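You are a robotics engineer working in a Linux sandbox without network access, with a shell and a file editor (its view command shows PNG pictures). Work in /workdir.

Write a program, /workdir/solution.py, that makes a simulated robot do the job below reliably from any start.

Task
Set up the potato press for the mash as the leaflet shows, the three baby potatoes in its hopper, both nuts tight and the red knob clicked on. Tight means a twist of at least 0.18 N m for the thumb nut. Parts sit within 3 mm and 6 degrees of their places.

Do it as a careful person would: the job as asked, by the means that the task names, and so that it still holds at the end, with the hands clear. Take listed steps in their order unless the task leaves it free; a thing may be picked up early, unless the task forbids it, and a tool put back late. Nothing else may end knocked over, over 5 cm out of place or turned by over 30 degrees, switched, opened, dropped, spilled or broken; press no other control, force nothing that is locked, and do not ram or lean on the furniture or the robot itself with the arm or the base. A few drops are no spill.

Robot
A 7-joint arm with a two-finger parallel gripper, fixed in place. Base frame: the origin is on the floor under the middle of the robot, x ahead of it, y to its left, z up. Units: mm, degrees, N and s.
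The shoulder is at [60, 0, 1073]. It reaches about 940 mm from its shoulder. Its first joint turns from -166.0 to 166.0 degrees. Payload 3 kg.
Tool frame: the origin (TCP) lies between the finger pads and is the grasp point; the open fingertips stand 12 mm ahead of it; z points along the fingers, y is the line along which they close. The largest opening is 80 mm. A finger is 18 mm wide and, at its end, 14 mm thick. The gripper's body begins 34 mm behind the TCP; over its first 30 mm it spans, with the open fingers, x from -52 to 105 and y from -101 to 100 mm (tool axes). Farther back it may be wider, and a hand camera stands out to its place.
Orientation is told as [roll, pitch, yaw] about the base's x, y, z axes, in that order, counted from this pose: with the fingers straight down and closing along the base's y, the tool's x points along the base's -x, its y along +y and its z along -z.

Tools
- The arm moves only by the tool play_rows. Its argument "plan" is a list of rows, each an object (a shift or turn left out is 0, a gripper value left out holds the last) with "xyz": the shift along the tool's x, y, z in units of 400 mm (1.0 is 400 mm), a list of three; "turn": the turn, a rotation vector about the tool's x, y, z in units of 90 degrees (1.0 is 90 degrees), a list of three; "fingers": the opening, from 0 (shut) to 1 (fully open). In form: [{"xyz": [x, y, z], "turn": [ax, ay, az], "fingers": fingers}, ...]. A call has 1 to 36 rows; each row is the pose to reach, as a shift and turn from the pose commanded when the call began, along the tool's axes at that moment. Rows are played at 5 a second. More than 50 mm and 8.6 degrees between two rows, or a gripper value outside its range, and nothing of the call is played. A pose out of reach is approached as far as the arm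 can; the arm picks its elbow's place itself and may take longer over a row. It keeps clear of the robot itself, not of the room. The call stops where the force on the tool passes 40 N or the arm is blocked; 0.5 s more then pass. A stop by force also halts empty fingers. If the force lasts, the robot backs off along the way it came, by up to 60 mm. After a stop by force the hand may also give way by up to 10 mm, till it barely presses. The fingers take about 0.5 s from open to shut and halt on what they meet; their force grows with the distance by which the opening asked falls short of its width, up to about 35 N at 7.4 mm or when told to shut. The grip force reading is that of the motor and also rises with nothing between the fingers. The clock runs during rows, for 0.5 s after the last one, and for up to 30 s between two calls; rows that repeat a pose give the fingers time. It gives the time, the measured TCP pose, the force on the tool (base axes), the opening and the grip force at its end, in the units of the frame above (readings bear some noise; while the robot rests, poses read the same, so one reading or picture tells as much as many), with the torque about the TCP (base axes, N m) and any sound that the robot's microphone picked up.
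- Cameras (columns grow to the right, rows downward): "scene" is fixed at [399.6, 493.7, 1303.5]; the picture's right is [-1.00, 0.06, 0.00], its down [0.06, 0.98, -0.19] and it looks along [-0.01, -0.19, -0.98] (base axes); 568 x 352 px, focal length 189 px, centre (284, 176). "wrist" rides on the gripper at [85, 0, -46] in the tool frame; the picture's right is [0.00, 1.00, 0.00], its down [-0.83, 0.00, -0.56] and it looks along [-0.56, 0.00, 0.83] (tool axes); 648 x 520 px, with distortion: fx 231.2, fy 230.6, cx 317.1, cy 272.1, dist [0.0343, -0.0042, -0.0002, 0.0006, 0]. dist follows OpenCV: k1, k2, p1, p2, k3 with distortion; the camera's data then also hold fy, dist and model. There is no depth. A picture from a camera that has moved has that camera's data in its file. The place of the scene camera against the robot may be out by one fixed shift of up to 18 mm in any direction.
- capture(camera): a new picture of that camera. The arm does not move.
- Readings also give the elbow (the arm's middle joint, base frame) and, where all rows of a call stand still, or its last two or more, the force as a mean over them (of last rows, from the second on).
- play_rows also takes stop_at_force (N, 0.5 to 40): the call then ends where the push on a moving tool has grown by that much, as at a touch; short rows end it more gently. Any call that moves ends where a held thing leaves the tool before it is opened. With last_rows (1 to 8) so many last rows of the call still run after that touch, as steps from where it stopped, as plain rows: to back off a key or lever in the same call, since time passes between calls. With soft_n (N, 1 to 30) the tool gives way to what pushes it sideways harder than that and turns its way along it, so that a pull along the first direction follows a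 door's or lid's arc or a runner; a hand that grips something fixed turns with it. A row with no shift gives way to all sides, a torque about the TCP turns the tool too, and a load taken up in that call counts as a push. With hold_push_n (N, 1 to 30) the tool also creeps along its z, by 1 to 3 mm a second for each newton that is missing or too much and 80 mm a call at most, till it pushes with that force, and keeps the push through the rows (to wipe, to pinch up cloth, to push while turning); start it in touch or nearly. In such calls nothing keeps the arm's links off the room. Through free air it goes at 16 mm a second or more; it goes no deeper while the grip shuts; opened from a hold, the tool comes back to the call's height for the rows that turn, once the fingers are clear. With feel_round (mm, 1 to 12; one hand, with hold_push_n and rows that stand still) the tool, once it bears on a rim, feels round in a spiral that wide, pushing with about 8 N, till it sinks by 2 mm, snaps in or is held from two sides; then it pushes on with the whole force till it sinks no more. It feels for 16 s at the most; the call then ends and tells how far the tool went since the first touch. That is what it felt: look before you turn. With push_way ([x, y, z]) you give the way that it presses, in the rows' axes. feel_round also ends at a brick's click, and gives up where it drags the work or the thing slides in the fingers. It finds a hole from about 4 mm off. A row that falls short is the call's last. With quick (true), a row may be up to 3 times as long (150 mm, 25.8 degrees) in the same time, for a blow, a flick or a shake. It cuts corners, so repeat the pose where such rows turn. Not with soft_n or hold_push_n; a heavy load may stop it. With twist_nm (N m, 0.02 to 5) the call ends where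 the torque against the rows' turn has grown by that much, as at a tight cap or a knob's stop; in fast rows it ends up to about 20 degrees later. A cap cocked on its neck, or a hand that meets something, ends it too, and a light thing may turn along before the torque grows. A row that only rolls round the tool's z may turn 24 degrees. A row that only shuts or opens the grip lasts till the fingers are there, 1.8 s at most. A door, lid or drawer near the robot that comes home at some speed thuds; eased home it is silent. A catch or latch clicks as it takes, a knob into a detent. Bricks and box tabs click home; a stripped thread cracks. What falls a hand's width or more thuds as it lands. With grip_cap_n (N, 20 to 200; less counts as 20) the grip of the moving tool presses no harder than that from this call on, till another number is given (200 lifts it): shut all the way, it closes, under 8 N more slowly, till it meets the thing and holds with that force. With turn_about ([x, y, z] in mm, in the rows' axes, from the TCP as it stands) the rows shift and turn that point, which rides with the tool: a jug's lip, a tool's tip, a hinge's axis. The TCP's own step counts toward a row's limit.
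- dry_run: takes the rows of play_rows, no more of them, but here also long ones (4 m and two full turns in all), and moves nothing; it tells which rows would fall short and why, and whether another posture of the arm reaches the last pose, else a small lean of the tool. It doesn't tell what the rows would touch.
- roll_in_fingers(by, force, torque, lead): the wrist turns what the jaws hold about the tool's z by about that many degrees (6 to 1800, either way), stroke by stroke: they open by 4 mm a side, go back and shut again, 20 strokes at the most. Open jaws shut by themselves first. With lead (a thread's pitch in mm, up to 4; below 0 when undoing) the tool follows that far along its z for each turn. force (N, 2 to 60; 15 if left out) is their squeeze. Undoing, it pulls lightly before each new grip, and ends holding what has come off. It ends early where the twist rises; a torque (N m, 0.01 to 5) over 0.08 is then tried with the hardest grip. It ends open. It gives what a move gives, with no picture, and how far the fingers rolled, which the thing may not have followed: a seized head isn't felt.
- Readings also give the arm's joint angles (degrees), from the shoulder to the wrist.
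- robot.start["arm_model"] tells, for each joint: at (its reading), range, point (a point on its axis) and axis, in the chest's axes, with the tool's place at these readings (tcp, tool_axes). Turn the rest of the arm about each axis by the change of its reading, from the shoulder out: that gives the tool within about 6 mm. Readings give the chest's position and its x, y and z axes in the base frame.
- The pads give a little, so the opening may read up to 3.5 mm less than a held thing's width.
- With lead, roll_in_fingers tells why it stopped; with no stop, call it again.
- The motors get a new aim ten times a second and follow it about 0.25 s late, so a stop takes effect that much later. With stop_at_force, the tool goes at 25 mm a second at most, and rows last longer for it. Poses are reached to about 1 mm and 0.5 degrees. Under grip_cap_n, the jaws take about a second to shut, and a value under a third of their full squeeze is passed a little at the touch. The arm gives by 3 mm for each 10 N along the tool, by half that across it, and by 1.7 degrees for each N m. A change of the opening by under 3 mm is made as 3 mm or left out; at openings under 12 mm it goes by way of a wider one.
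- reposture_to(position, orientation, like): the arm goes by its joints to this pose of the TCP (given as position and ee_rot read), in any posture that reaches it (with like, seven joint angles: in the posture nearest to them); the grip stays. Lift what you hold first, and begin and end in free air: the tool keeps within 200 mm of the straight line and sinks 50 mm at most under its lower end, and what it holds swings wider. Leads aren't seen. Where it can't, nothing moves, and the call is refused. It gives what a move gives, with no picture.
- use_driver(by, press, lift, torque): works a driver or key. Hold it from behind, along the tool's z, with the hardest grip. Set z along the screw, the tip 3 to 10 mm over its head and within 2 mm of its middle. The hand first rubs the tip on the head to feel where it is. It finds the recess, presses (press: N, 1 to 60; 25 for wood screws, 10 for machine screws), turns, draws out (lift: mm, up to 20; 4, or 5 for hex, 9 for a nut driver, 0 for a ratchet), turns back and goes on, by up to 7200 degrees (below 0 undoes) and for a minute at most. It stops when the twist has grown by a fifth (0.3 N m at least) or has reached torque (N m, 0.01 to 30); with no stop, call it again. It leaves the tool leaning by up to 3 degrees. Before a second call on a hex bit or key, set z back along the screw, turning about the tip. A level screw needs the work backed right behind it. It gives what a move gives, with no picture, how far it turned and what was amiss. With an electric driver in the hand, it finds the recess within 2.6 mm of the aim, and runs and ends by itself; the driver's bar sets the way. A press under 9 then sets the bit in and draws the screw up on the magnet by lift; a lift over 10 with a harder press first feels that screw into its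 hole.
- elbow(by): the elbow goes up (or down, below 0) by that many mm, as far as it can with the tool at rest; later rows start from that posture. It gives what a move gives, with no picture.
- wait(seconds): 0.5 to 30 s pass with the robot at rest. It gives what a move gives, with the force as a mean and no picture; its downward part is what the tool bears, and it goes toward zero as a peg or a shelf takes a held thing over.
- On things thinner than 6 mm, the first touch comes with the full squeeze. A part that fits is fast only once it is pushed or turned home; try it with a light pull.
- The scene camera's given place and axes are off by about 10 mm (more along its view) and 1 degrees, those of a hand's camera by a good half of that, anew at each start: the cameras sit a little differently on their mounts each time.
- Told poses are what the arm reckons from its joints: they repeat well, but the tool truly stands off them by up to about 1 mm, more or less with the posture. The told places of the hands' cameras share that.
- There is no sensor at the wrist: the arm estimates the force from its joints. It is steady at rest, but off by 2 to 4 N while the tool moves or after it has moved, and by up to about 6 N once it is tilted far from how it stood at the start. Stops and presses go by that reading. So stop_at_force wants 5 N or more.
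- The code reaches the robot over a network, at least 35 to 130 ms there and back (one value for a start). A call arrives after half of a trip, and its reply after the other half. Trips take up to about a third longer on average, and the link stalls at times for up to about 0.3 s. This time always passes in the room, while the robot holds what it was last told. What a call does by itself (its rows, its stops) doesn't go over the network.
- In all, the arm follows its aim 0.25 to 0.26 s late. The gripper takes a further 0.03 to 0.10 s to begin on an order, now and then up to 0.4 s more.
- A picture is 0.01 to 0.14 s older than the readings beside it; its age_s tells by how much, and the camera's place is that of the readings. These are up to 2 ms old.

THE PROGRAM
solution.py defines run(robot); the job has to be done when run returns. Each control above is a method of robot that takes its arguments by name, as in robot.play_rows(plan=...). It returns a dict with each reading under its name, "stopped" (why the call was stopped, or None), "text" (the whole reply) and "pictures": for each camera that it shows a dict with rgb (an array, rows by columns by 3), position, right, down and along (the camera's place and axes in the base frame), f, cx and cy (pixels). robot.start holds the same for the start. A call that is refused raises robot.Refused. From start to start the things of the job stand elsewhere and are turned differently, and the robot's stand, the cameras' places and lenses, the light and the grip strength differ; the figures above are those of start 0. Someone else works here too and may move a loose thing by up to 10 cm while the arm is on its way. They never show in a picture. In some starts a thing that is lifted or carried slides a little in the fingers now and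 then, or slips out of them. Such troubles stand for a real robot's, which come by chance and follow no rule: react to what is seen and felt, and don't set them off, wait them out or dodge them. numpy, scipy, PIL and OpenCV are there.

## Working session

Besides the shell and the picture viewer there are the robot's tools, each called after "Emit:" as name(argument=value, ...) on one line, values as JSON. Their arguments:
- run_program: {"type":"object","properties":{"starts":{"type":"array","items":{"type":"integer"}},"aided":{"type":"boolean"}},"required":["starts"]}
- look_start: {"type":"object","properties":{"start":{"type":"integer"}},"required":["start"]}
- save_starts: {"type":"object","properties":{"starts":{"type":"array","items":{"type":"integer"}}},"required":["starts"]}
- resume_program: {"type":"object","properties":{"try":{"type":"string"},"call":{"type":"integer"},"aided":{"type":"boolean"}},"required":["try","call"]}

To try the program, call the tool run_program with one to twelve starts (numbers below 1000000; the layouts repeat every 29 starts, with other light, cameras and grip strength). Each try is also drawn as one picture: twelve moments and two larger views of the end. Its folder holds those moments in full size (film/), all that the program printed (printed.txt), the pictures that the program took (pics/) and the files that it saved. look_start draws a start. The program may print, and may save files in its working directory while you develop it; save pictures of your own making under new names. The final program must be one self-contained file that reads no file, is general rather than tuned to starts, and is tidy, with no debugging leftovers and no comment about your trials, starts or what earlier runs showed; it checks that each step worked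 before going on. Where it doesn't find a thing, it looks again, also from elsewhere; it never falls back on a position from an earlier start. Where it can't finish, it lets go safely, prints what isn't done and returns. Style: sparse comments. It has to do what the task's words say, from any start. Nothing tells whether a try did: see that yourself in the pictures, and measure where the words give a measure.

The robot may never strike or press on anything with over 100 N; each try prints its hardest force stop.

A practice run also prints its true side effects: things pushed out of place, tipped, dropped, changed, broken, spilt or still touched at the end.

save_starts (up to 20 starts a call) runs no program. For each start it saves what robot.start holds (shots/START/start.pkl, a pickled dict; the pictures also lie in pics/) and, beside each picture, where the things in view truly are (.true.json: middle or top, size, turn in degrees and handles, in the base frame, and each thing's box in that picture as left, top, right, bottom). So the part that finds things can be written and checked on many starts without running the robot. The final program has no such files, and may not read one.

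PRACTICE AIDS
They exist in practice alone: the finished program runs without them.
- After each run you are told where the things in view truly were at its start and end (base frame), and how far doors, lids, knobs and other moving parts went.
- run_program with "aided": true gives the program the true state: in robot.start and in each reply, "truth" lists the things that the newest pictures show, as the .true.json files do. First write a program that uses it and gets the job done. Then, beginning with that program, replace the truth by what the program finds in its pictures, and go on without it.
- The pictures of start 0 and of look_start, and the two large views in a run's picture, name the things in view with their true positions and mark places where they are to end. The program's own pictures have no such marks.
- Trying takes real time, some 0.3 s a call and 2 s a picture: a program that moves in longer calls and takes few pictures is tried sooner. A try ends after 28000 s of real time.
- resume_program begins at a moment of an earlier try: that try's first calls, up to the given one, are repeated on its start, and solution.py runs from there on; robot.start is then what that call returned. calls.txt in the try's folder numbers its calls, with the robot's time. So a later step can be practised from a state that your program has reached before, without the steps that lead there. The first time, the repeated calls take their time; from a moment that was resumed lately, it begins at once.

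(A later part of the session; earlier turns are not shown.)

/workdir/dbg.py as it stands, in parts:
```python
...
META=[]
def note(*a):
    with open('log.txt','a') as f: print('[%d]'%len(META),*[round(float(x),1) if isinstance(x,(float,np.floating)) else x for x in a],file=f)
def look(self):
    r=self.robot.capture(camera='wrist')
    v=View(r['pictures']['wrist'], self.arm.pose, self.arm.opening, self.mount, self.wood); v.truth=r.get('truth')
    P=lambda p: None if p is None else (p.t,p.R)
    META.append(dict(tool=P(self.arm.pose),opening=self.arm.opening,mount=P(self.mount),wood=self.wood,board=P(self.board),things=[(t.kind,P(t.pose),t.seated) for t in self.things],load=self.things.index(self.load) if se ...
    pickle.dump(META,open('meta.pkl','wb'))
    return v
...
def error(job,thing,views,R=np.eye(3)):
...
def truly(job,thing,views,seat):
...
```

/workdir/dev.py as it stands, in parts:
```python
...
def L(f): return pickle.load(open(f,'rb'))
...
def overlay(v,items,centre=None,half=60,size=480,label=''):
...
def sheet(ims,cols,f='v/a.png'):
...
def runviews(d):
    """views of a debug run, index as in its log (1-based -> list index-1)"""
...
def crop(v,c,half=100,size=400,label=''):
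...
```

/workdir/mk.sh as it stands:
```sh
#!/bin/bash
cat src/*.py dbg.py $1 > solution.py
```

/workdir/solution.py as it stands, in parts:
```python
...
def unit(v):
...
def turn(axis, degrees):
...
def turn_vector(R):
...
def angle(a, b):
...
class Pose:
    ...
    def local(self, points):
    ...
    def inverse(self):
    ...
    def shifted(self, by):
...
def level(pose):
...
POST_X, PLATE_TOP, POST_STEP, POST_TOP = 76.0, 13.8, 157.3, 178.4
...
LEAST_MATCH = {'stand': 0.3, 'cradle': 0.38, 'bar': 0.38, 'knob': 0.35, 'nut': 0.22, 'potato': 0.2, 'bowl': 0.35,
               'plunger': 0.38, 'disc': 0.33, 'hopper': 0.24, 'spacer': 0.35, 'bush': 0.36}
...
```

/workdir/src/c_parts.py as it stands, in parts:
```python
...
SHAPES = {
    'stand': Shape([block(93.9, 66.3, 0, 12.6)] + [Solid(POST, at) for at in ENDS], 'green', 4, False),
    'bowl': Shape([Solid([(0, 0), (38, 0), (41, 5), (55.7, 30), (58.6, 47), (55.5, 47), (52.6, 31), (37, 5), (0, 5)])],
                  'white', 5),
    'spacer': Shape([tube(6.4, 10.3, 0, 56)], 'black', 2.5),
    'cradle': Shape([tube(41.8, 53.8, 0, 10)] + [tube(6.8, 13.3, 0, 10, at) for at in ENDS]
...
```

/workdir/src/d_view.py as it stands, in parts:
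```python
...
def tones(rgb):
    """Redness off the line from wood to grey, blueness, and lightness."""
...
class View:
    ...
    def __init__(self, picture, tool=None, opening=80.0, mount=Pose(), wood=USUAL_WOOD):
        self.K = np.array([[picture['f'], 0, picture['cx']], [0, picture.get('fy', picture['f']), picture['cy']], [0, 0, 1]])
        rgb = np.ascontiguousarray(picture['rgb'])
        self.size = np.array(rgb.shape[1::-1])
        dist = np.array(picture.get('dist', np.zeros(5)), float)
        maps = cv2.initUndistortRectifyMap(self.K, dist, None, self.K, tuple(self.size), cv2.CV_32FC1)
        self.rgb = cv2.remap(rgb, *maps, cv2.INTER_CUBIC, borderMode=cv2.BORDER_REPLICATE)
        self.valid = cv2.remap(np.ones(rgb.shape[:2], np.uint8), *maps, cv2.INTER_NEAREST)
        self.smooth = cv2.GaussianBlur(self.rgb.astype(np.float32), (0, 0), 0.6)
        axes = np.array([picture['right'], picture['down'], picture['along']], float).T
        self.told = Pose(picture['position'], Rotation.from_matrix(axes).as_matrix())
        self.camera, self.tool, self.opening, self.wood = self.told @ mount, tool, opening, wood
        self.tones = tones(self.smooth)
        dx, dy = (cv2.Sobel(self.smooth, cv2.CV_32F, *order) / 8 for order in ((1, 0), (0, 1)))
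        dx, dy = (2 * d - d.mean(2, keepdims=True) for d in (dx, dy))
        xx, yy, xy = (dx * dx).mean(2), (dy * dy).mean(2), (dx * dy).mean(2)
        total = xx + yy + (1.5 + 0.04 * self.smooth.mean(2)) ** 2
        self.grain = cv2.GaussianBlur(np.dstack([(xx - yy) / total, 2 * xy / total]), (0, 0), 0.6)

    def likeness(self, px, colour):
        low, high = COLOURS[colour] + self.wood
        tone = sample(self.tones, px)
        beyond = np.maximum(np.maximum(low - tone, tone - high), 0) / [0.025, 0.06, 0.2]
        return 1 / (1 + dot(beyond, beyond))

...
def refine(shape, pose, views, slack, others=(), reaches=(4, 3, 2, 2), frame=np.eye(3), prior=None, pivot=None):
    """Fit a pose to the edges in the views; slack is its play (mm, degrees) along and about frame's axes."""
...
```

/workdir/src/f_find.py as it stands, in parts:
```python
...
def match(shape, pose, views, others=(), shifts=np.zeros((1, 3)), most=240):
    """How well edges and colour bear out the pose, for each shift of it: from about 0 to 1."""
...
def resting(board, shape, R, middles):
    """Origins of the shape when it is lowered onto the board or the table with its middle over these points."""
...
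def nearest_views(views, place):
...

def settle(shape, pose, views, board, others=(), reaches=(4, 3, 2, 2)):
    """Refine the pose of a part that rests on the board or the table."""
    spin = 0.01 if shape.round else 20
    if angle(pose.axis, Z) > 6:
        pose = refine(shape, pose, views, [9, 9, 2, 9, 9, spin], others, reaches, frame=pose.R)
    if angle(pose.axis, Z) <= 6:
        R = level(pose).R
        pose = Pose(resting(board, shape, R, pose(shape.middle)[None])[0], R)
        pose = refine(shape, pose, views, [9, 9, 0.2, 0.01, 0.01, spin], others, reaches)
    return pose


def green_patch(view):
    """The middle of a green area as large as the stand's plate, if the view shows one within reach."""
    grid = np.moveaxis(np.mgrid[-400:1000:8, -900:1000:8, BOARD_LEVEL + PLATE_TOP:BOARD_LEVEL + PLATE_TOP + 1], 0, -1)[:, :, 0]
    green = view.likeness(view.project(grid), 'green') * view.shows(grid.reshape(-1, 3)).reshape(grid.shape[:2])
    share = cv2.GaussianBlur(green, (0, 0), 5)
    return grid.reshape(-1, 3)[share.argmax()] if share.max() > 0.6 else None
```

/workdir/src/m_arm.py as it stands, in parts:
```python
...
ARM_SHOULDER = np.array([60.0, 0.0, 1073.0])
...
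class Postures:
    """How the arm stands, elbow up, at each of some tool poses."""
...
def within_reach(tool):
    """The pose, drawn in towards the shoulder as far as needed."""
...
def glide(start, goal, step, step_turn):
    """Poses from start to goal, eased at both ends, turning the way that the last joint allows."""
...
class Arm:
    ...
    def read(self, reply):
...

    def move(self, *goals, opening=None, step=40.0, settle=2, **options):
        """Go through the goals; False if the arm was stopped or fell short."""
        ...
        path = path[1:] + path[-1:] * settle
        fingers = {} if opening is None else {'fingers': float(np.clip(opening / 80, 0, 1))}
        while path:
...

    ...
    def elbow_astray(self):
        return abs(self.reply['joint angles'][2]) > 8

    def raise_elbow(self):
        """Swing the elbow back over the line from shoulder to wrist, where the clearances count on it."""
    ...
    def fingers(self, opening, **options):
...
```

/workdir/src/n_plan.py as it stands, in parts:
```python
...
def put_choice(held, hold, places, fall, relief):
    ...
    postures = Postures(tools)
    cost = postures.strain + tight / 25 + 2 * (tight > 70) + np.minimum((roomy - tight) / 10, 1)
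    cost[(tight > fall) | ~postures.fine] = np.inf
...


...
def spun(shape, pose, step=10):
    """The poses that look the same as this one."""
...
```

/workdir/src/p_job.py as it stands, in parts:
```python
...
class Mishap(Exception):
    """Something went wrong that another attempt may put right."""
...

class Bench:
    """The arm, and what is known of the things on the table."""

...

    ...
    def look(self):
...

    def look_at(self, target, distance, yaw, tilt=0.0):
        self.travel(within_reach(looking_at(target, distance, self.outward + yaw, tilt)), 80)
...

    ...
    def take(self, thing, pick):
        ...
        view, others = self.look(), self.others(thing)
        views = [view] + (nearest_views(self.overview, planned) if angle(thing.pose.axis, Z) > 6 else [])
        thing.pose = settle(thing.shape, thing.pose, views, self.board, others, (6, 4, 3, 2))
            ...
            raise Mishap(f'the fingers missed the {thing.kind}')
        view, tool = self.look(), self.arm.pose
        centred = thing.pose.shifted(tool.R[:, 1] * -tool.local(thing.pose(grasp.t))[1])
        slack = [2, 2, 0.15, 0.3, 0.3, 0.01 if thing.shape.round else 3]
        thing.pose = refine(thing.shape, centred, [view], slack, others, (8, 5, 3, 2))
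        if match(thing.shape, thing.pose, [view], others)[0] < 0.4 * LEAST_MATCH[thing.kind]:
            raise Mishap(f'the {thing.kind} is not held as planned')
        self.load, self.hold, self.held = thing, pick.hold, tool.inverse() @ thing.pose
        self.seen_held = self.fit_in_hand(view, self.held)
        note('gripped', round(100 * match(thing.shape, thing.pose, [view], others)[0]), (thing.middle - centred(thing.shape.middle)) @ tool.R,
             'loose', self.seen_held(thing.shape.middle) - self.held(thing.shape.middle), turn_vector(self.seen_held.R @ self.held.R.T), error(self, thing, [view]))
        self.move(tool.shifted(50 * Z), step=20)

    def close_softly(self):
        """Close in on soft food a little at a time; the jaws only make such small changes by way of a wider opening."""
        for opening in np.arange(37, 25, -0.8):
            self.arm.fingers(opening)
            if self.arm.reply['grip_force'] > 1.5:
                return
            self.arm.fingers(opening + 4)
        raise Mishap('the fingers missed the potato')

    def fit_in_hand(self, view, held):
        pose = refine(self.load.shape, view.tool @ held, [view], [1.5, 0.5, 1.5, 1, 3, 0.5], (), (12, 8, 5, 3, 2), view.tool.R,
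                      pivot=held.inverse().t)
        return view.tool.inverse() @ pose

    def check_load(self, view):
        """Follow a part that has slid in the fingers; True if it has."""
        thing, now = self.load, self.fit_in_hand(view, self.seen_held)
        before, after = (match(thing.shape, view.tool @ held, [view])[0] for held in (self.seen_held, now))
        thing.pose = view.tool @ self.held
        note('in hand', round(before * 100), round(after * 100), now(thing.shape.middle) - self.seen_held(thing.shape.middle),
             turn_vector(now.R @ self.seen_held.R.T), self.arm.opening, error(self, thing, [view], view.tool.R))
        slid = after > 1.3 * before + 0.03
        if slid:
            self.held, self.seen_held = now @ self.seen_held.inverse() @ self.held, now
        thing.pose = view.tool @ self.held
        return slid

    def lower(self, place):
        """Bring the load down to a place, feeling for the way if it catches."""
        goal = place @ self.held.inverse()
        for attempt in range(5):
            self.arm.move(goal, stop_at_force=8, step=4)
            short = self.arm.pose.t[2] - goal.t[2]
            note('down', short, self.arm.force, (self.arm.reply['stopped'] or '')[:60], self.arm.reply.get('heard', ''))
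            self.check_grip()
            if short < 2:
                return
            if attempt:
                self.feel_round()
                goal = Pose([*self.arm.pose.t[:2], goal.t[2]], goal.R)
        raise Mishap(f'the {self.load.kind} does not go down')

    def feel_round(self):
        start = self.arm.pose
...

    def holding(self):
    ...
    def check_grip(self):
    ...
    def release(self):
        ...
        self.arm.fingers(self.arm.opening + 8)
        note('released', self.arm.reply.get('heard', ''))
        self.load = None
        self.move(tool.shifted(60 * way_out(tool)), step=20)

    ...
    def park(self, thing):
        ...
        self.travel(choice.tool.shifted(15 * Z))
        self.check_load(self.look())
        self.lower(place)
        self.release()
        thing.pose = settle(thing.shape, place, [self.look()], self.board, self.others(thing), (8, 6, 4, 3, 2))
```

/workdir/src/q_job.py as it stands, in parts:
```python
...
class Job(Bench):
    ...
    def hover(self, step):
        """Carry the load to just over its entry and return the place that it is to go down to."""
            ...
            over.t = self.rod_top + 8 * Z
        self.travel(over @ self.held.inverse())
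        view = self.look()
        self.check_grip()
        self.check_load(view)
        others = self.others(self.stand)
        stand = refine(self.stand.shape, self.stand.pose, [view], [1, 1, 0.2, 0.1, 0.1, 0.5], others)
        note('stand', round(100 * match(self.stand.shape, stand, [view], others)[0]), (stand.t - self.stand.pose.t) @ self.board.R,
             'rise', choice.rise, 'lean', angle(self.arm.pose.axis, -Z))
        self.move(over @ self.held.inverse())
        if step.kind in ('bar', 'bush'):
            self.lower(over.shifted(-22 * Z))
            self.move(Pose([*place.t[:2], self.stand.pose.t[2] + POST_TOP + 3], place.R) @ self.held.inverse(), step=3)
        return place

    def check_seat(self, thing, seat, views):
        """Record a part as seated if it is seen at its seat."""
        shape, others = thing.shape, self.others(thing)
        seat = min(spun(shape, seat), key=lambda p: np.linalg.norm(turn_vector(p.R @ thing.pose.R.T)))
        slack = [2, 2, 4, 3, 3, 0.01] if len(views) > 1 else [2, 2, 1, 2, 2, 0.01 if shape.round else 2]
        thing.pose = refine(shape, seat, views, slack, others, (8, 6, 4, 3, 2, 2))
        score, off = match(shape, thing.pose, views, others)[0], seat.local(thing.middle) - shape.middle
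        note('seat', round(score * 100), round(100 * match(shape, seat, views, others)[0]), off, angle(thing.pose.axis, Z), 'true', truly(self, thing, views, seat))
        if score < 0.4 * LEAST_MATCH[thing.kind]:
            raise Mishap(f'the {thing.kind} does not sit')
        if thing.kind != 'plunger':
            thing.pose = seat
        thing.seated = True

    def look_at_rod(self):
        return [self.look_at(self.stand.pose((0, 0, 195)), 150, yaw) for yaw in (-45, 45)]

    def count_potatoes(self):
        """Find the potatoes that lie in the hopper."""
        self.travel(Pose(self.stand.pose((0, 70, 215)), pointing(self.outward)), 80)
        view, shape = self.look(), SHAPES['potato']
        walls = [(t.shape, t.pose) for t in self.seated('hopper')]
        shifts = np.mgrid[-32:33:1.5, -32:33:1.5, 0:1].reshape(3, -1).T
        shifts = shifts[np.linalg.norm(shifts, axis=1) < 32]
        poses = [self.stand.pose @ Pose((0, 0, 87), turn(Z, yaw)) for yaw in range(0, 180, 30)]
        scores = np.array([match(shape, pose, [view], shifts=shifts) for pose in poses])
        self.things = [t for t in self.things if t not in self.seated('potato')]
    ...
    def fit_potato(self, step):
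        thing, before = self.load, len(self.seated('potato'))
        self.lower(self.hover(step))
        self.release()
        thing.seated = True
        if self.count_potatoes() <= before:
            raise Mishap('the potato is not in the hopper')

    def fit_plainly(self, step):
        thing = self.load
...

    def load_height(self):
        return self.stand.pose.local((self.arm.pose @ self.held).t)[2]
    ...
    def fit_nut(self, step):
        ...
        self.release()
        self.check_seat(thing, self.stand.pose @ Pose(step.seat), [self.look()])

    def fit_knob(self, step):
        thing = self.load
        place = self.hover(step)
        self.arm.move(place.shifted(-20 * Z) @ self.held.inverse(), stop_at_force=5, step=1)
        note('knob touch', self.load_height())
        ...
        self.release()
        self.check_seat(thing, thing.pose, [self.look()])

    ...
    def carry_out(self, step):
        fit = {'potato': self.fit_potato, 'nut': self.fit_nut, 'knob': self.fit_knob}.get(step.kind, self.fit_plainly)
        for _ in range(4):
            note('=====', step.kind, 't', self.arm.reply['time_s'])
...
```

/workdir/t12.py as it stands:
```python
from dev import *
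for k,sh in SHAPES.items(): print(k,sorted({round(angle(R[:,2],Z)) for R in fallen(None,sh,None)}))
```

```bash
cd /workdir && ls -l --time-style=full-iso runs/025_*/printed.txt runs/025_*/log.txt runs/025_*/solution.py | awk '{print $7,$9}'; python - <<'E'
s=open('src/m_arm.py').read()
s=s.replace("""        return abs(self.reply['joint angles'][2]) > 8
""","""        left = unit(np.cross(Z, Postures([self.pose]).wrist[0] - ARM_SHOULDER))
        return abs((self.reply['elbow'] - ARM_SHOULDER) @ left) > 15
""")
old=s[s.index("    def move(self, *goals"):s.index("        fingers = {} if")]
s=s.replace(old,'''    def move(self, goal, opening=None, step=40.0, settle=2, **options):
        """Go straight to a pose; False if the arm was stopped or fell short."""
        path = glide(self.pose, goal, step, 7.5) + [goal] * settle
''')
open('src/m_arm.py','w').write(s)

s=open('src/n_plan.py').read()
s=s.replace("tight / 25 + 2 * (tight > 70) +","tight / 50 +")
open('src/n_plan.py','w').write(s)

s=open('src/d_view.py').read()
s=s.replace("""        self.smooth = cv2.GaussianBlur(self.rgb.astype(np.float32), (0, 0), 0.6)
        axes""","        axes")
s=s.replace("""        self.tones = tones(self.smooth)
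""","""        self.prepare()

    def prepare(self):
        self.smooth = cv2.GaussianBlur(self.rgb.astype(np.float32), (0, 0), 0.6)
        self.tones = tones(self.smooth)
""")
s=s.replace("""    def likeness(self""","""    def shrunk(self, factor):
        view = copy.copy(self)
        view.rgb, view.valid = (cv2.resize(image, None, fx=1 / factor, fy=1 / factor, interpolation=cv2.INTER_AREA)
                                for image in (self.rgb, self.valid))
        view.size, view.K = np.array(view.valid.shape[::-1]), self.K / factor
        view.K[:2, 2] += 0.5 / factor - 0.5
        view.prepare()
        return view

    def likeness(self""")
open('src/d_view.py','w').write(s)

s=open('src/f_find.py').read()
old=s[s.index("def settle("):s.index("def green_patch")]
new='''def settle(shape, pose, views, board, others=(), reaches=(4, 3, 2, 2)):
    """Refine the pose of a part; one that stands about upright on the board or the table stands flat on it."""
    def upright():
        R = level(pose).R
        flat = Pose(resting(board, shape, R, pose(shape.middle)[None])[0], R)
        return flat if angle(pose.axis, Z) < 6 and pose.t[2] - flat.t[2] < 7 else None

    spin = 0.01 if shape.round else 20
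    if not upright():
        pose = refine(shape, pose, views, [9, 9, 2, 9, 9, spin], others, reaches, frame=pose.R)
    return refine(shape, upright(), views, [9, 9, 0.2, 0.01, 0.01, spin], others, reaches) if upright() else pose


def lattice(*axes):
    return np.stack(np.meshgrid(*axes, indexing='ij'), -1).reshape(-1, len(axes))


def find_near(shape, pose, views, frame, pivot, shifts, turns, slack, others=()):
    """The best fit, with its match, among shifts and turns of a pose along and about the frame's axes."""
    coarse = [view.shrunk(3 if np.linalg.norm(pose(shape.middle) - view.camera.t) < 140 else 2) for view in views]
    rough = []
    for spin in turns:
        turned = pose.turned(turn(frame @ spin, np.linalg.norm(spin)), pose(pivot))
        score = match(shape, turned, coarse, others, shifts @ frame.T, 90)
        rough.append((score.max(), turned.shifted(frame @ shifts[score.argmax()])))
    rough.sort(key=lambda entry: -entry[0])
    fits = [refine(shape, start, views, slack, others, (7, 5, 3, 2), frame, pivot=pivot) for _, start in rough[:4]]
    return max(((match(shape, fit, views, others)[0], fit) for fit in fits), key=lambda entry: entry[0])


'''
s=s.replace(old,new)
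open('src/f_find.py','w').write(s)

s=open('src/p_job.py').read()
old=s[s.index("    def move(self, *goals"):s.index("    def look_at(")]
new='''    def move(self, goal, **options):
        """Go to a pose, and go on if the load is reported lost while it is still felt."""
        for _ in range(4):
            if self.arm.move(goal, **options):
                return
            if not (self.holding() and 'left the tool' in (self.arm.reply['stopped'] or '')):
                break
            note('false alarm', self.arm.opening, self.arm.reply['grip_force'])
        raise Mishap(self.arm.reply['stopped'] or 'a pose was out of reach')

    def travel(self, goal, opening=None):
        """Go to a pose over the top of all that is in the way."""
        relief, start = self.relief(), self.arm.pose
        load = self.held(self.load.shape.cloud) if self.load else np.zeros((0, 3))
        height = max(start.t[2], goal.t[2])
        for _ in range(4):
            up, over = (within_reach(Pose([*p.t[:2], height], p.R)) for p in (start, goal))
            rise = relief.rise(Postures(glide(up, over, 15, 5)), max(self.arm.opening, opening or 0), load)[1].max()
            if rise < -10:
                break
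            height += rise + 16
        if height > start.t[2] + 2:
            self.move(up, settle=0)
        if self.arm.elbow_astray:
            self.move(within_reach(up.shifted(25 * Z)), settle=0)
            self.arm.raise_elbow()
            note('elbow', self.arm.reply['joint angles'])
        if height > goal.t[2] + 2:
            self.move(over, opening=opening, settle=0)
            opening = None
        self.move(goal, opening=opening)

'''
s=s.replace(old,new)
old=s[s.index("    def close_softly"):s.index("    def feel_round")]
new='''    def close_softly(self):
        """Close in on soft food a little at a time; the jaws only make such small changes by way of a wider opening."""
        for opening in np.arange(36, 25, -0.55):
            self.arm.fingers(opening)
            if self.arm.reply['grip_force'] > 1.8:
                return
            self.arm.fingers(opening + 4)
        raise Mishap('the fingers missed the potato')

    def fit_in_hand(self, view, held):
        pose = refine(self.load.shape, view.tool @ held, [view], [0.5, 0.4, 0.5, 0.7, 0.7, 0.5], (), (5, 3, 2), view.tool.R,
                      pivot=held.inverse().t)
        return view.tool.inverse() @ pose

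    def check_load(self):
        """Look at the load and follow it if it has slid in the fingers."""
        self.check_grip()
        view, thing = self.look(), self.load
        shape, now = thing.shape, self.fit_in_hand(view, self.seen_held)
        score = match(shape, view.tool @ now, [view])[0]
        by_the_wall = abs(self.held(shape.middle)[1]) > 20
        turns = lattice([-3, 0, 3] if by_the_wall else [0], np.arange(-18, 19, 3), np.arange(-9, 10, 3) if by_the_wall else [0])
        shifts = lattice(np.arange(-9, 10, 1.5), [0], np.arange(-6, 13, 1.5))
        better, pose = find_near(shape, view.tool @ self.seen_held, [view], view.tool.R, self.held.inverse().t, shifts, turns,
                                 [2, 0.7, 2, 2, 4, 3 if by_the_wall else 0.7])
        slid = better > 1.2 * score + 0.03
        note('in hand', round(score * 100), round(better * 100), 'SLID' if slid else '', (view.tool.inverse() @ pose if slid else now)(shape.middle) - self.seen_held(shape.middle),
             turn_vector((view.tool.inverse() @ pose if slid else now).R @ self.seen_held.R.T), self.arm.opening, self.arm.reply['grip_force'], end=' ')
        if slid:
            score, now = better, view.tool.inverse() @ pose
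        if score < 0.35 * LEAST_MATCH[thing.kind]:
            raise Mishap(f'the {thing.kind} is askew in the fingers')
        self.held, self.seen_held = now @ self.seen_held.inverse() @ self.held, now
        thing.pose = view.tool @ self.held
        note(error(self, thing, [view], view.tool.R))

    def lower(self, place, feeling=False):
        """Bring the load down to a place; False if it catches on the way."""
        goal = place @ self.held.inverse()
        for attempt in range(3 if feeling else 2):
            if attempt == 2:
                self.feel_round()
                goal = Pose([*self.arm.pose.t[:2], min(goal.t[2], self.arm.pose.t[2])], goal.R)
            self.arm.move(goal, stop_at_force=8, step=4)
            note('down', self.arm.pose.t[2] - goal.t[2], (self.arm.reply['stopped'] or '')[:40], self.arm.reply.get('heard', ''))
            self.check_grip()
            if self.arm.pose.t[2] - goal.t[2] < 2:
                return True
        return False

'''
s=s.replace(old,new)
s=s.replace("""        self.check_load(self.look())
        self.lower(place)
        self.release()
""","""        self.check_load()
        if not self.lower(level(Pose(place.t, (self.arm.pose @ self.held).R))):
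            raise Mishap(f'the {thing.kind} does not go down')
        self.release()
""")
s=s.replace("""(nearest_views(self.overview, planned) if angle(thing.pose.axis, Z) > 6 else [])""","""(nearest_views(self.overview, planned) if angle(thing.pose.axis, Z) > 1 else [])""")
s=s.replace("        note('released', self.arm.reply.get('heard', ''))\n","        if self.arm.reply.get('heard'): note('released', self.arm.reply['heard'])\n")
open('src/p_job.py','w').write(s)

s=open('src/q_job.py').read()
old=s[s.index("        self.travel(over @ self.held.inverse())"):s.index("    def look_at_rod")]
new='''        self.travel(over @ self.held.inverse())
        self.check_load()
        self.move(over @ self.held.inverse())
        return over, place

    def insert(self, step):
        """Thread the load in and let go of it once it is seen to have come down straight."""
        for attempt in range(4):
            over, place = self.hover(step)
            if step.kind in ('bar', 'bush'):
                if not self.lower(over.shifted(-22 * Z), attempt > 0):
                    continue
                self.move(Pose([*place.t[:2], self.stand.pose.t[2] + POST_TOP + 3], place.R) @ self.held.inverse(), step=3)
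            if self.lower(place, attempt > 0):
                self.check_load()
                corners = self.load.shape.points
                if step.kind == 'potato' or np.linalg.norm(self.load.pose(corners) - place(corners), axis=1).max() < 6:
                    return self.release()
        raise Mishap(f'the {step.kind} does not go in')

    def check_seat(self, thing, seat):
        """Record a part as seated if it is seen at its seat, from one side or another."""
        shape, others = thing.shape, self.others(thing)
        seat = min(spun(shape, seat), key=lambda p: np.linalg.norm(turn_vector(p.R @ thing.pose.R.T)))
        thing.pose, views = seat, []
        for yaw in (None, -60, 60):
            views.append(self.look() if yaw is None else self.look_at(seat(shape.middle), 260 - 0.6 * self.board.local(seat.t)[2], yaw))
            pose = refine(shape, seat, views, [1, 1, 0.5, 0.7, 0.7, 0.01 if shape.round else 1], others, (5, 3, 2, 2))
            score, off = match(shape, pose, views, others)[0], seat.local(pose(shape.middle)) - shape.middle
            note('seat', round(score * 100), off, angle(pose.axis, Z), 'true', truly(self, thing, views, seat))
            if score > 0.8 * LEAST_MATCH[thing.kind] and np.linalg.norm(off) < 2.8:
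                thing.seated = True
                return
        tilts = np.arange(-24, 25, 8)
        thing.seated = False
        thing.pose = find_near(shape, seat, views[1:], np.eye(3), shape.middle, lattice(*[np.arange(-18, 19, 3)] * 2, np.arange(0, 25, 3)),
                               lattice(tilts, tilts, [0] if shape.round else tilts), [3] * 6, others)[1]
        raise Mishap(f'the {thing.kind} does not sit')

'''
s=s.replace(old,new)
old=s[s.index("    def look_at_rod"):s.index("    def count_potatoes")]
new='''    def measure_plunger(self, thing):
        """Find how the plunger has come to rest on the potatoes, for its rod has to go through what follows."""
        views = [self.look_at(self.stand.pose((0, 0, 195)), 150, yaw) for yaw in (-45, 45)]
        others = self.others(thing)
        score, thing.pose = find_near(thing.shape, thing.pose, views, np.eye(3), np.zeros(3), lattice([0], [0], np.arange(-6, 20, 2)),
                                      lattice(*[np.arange(-9, 10, 3)] * 2, [0]), [2, 2, 4, 3, 3, 0.01], others)
        note('plunger', round(100 * score), self.stand.pose.local(thing.pose((0, 0, 92))), angle(thing.pose.axis, Z), error(self, thing, views))
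        if score < 0.7 * LEAST_MATCH['plunger']:
            raise Mishap('the plunger is not in the hopper')

'''
s=s.replace(old,new)
s=s.replace("""        self.lower(self.hover(step))
        self.release()
        thing.seated = True
""","""        self.insert(step)
        thing.seated = True
""")
old=s[s.index("    def fit_plainly"):s.index("    def load_height")]
new='''    def fit_plunger(self, step):
        thing = self.load
        self.insert(step)
        self.measure_plunger(thing)
        thing.seated = True

    def fit_plainly(self, step):
        thing = self.load
        self.insert(step)
        self.check_seat(thing, self.stand.pose @ Pose(step.seat))

'''
s=s.replace(old,new)
s=s.replace("self.check_seat(thing, self.stand.pose @ Pose(step.seat), [self.look()])","self.check_seat(thing, self.stand.pose @ Pose(step.seat))")
s=s.replace("self.check_seat(thing, thing.pose, [self.look()])","self.check_seat(thing, thing.pose)")
s=s.replace("        place = self.hover(step)\n        self.arm.move(place.shifted(-20","        _, place = self.hover(step)\n        self.arm.move(place.shifted(-20")
s=s.replace("""        fit = {'potato': self.fit_potato, 'nut': self.fit_nut, 'knob': self.fit_knob}.get(step.kind, self.fit_plainly)
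""","""        special = {'potato': self.fit_potato, 'plunger': self.fit_plunger, 'nut': self.fit_nut, 'knob': self.fit_knob}
        fit = special.get(step.kind, self.fit_plainly)
""")
open('src/q_job.py','w').write(s)
s=open('dbg.py').read()
s=s.replace("def note(*a):","def note(*a,end='\\n'):").replace("for x in a],file=f)","for x in a],file=f,end=end)")
s=s.replace("time=r.get('time_s'))","time=r.get('time_s'),joints=self.arm.reply['joint angles'])")
open('dbg.py','w').write(s)
E
cat > t13.py <<'E'
from dev import *
import types
def note(*a,end='\n'): print(*[round(float(x),1) if isinstance(x,(float,np.floating)) else x for x in a],end=end)
exec(open('dbg.py').read().split("def _true")[1].join(["def _true",""]))
def test(d,ids):
    V=runviews(d)
    for i in ids:
        v=V[i]; b=Bench.__new__(Bench); b.look=lambda:v; b.check_grip=lambda:None; b.load=v.load; b.held=v.held; b.seen_held=v.seen_held; b.arm=types.SimpleNamespace(opening=v.opening,reply={'grip_force':0})
        t0=time.time(); print(i,v.load.kind,end=' ')
        try: b.check_load()
        except Mishap as m: print(m)
for d in ('runs/025_start63','runs/025_start62'):
    M=L(d+'/meta.pkl'); test(d,[i+1 for i,m in enumerate(M) if m['load'] is not None])
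E
sed -i 's/^from dev import \*$/exec(open("dev.py").read())/' t13.py; time python t13.py
```

```text
05:50:05.630483599 runs/025_start62/log.txt
05:18:26.203616562 runs/025_start62/printed.txt
05:18:25.927462302 runs/025_start62/solution.py
05:26:22.529074273 runs/025_start63/log.txt
05:26:52.678546155 runs/025_start63/printed.txt
05:18:26.147895693 runs/025_start63/solution.py
05:24:38.504892040 runs/025_start64/log.txt
05:24:53.814551493 runs/025_start64/printed.txt
05:18:26.030297982 runs/025_start64/solution.py
15 bowl in hand 47 45  [ 0.12 -0.02  0.22] [-0.43  0.11  0.02] 5.2 0 ERR [-1.44 -0.31  0.96] t0
19 spacer in hand 45 51  [-0.19 -0.68 -0.33] [ 0.4  -0.37  0.35] 20.6 0 ERR [-0.38  1.23  0.86] t1
23 spacer in hand 58 70  [0.1  0.65 0.17] [-0.3  -0.4  -0.21] 20.1 0 ERR [-1.17  0.12 -0.02] t0
27 cradle in hand 8 42 SLID [-0.37 -0.11  3.74] [-2.02 -0.32  8.45] 12.0 0 ERR [ 0.73 -0.76  0.74] t2
15 bowl in hand 57 59  [ 0.08 -0.15  0.1 ] [-0.18  0.09  0.01] 3.3 0 ERR [-1.74 -1.12 -0.71] t0
19 spacer in hand 42 43  [0.01 0.05 0.04] [-0.11  0.01  0.  ] 20.8 0 ERR [-1.13  0.23  0.03] t0
23 spacer in hand 44 45  [0.38 0.1  0.76] [0.23 0.1  0.16] 20.2 0 ERR [-0.77  0.01 -1.45] t1
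27 cradle in hand 56 56  [0.26 0.1  0.14] [0.17 0.02 0.06] 12.2 0 ERR [-0.69 -1.05 -0.8 ] t0
31 hopper in hand 44 40  [-0.12 -0.34 -0.09] [ 0.36 -0.03  0.05] 3.9 0 ERR [-0.79  0.92 -0.26] t0
35 disc in hand 65 65  [ 0.18 -0.29 -0.24] [ 0.32  0.11 -0.01] 5.8 0 ERR [-0.48  0.5  -0.37] t0
39 potato in hand 14 37 SLID [-10.78  -0.8    1.5 ] [  0.6  -11.1   -0.01] 30.8 0 ERR [10.1  -0.58 -1.59] t36
48 potato in hand 51 54  [ 0.01  0.06 -0.09] [ 0.   -0.01  0.  ] 29.8 0 ERR [-0.79 -1.53  0.31] t36
52 potato in hand 50 53  [0.07 0.06 0.24] [-0.01  0.   -0.01] 31.2 0 ERR [ 0.92 -0.28 -0.09] t36
56 potato in hand 50 57  [-0.26 -0.06 -0.57] [-0.    0.06 -0.  ] 31.9 0 ERR [-2.07  0.22  0.38] t35
60 plunger in hand 57 63  [-0.17  0.3  -0.1 ] [-0.31 -0.01  0.06] 11.8 0 ERR [-0.01  0.7  -0.76] t0
71 bar in hand 57 57  [ 0.33 -0.31  0.29] [ 0.07  0.04 -0.07] 17.6 0 ERR [-0.88 -0.72 -0.92] t0
75 bush in hand 67 67  [-0.   -0.07  0.3 ] [ 0.01 -0.12  0.  ] 28.3 0 ERR [-1.14 -0.32 -0.43] t0
79 nut in hand 49 54  [0.02 0.51 0.07] [-0.2 -0.   0. ] 25.6 0 ERR [-0.13 -0.7  -0.47] t0
83 nut in hand 53 59  [0.11 0.41 0.19] [-0.25 -0.    0.01] 25.6 0 ERR [-0.54 -0.82 -0.86] t0
87 knob in hand 81 81  [ 0.1  -0.33 -0.3 ] [-0.02 -0.11  0.01] 40.9 0 ERR [-1.17  0.3  -0.4 ] t0
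real	0m9.152s
user	0m9.115s
sys	0m0.273s
```

```bash
cd /workdir && cat > t14.py <<'E'
from dev import *
V=runviews('runs/025_start62'); sh=SHAPES['potato']
sheet([overlay(V[i],[(sh,V[i].tool@V[j].held)],half=90,size=380,label=str(i)) for i,j in ((38,39),(39,39),(47,48),(48,48))]+[overlay(V[57],[(sh,t.pose) for t in V[58].things if t.kind=='potato'],V[57].board((0,0,100)),half=110,size=380)]+[overlay(V[61],[(t.shape,t.pose) for t in V[63].things if t.kind=='plunger'],half=110,size=380),overlay(V[79],[(SHAPES['nut'],V[79].tool@V[79].held)],half=90,size=380),crop(V[88],V[88].board((0,0,150)),200,380)],4)
E
python t14.py
```

```text
(no output)
```

View /workdir/v/a.png

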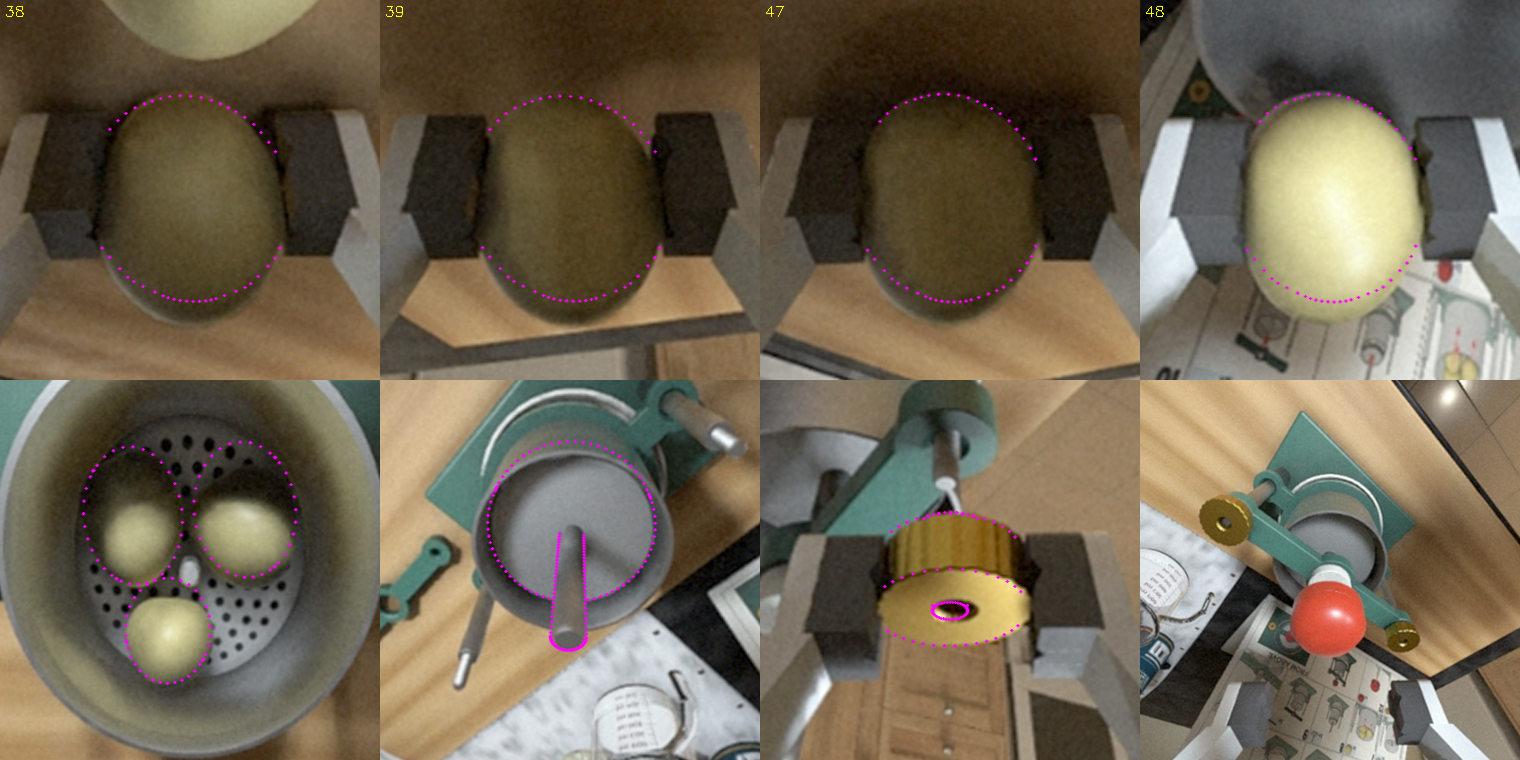

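```bash
cd /workdir && python - <<'E'
s=open('src/p_job.py').read()
s=s.replace("""        self.check_grip()
        view, thing = self.look(), self.load
""","""        self.check_grip()
        if self.load.kind == 'potato':
            return
        view, thing = self.look(), self.load
""")
s=s.replace("""        view, tool = self.look(), self.arm.pose
        centred = thing.pose.shifted(tool.R[:, 1] * -tool.local(thing.pose(grasp.t))[1])
        slack = [2, 2, 0.15, 0.3, 0.3, 0.01 if thing.shape.round else 3]
        thing.pose = refine(thing.shape, centred, [view], slack, others, (8, 5, 3, 2))
        if match(thing.shape, thing.pose, [view], others)[0] < 0.4 * LEAST_MATCH[thing.kind]:
            raise Mishap(f'the {thing.kind} is not held as planned')
        self.load, self.hold, self.held = thing, pick.hold, tool.inverse() @ thing.pose
        self.seen_held = self.fit_in_hand(view, self.held)
        note('gripped', round(100 * match(thing.shape, thing.pose, [view], others)[0]), (thing.middle - centred(thing.shape.middle)) @ tool.R,
             'loose', self.seen_held(thing.shape.middle) - self.held(thing.shape.middle), turn_vector(self.seen_held.R @ self.held.R.T), error(self, thing, [view]))
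""","""        tool = self.arm.pose
        thing.pose = thing.pose.shifted(tool.R[:, 1] * -tool.local(thing.pose(grasp.t))[1])
        if thing.kind != 'potato':
            view, slack = self.look(), [2, 2, 0.15, 0.3, 0.3, 0.01 if thing.shape.round else 3]
            thing.pose = refine(thing.shape, thing.pose, [view], slack, others, (8, 5, 3, 2))
            note('gripped', round(100 * match(thing.shape, thing.pose, [view], others)[0]), error(self, thing, [view]))
            if match(thing.shape, thing.pose, [view], others)[0] < 0.4 * LEAST_MATCH[thing.kind]:
                raise Mishap(f'the {thing.kind} is not held as planned')
            self.seen_held = fit_in_hand(thing.shape, tool.inverse() @ thing.pose, view)
        self.load, self.hold, self.held = thing, pick.hold, tool.inverse() @ thing.pose
""")
old=s[s.index("    def fit_in_hand"):s.index("    def check_load")]
s=s.replace(old,"")
s=s.replace("self.fit_in_hand(view, self.seen_held)","fit_in_hand(thing.shape, self.seen_held, view)")
s=s.replace("class Bench:",'''def fit_in_hand(shape, held, view):
    pose = refine(shape, view.tool @ held, [view], [0.5, 0.4, 0.5, 0.7, 0.7, 0.5], (), (5, 3, 2), view.tool.R, pivot=held.inverse().t)
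    return view.tool.inverse() @ pose


class Bench:''')
open('src/p_job.py','w').write(s)
E
./mk.sh; python -c "import ast;ast.parse(open('solution.py').read())"
cat > lg.sh <<'E'
#!/bin/bash
# short digest of a batch
for d in runs/$1_*; do echo "## $d $(tail -1 $d/calls.txt) $(cut -c1-200 $d/printed.txt | tail -2)"; grep -E "MISHAP|SLID|false alarm|parking|clear|gone|felt \[|elbow" $d/log.txt | grep -v "sank and bears" | sed -e "s/{'stopped': /{/" -e 's/  */ /g' -e "s/'mean force.*'opening'/op/" -e "s/; the commanded pose is now the measured one//g"| cut -c1-${2:-140}; done
E
chmod +x lg.sh
```

```text
(no output)
```

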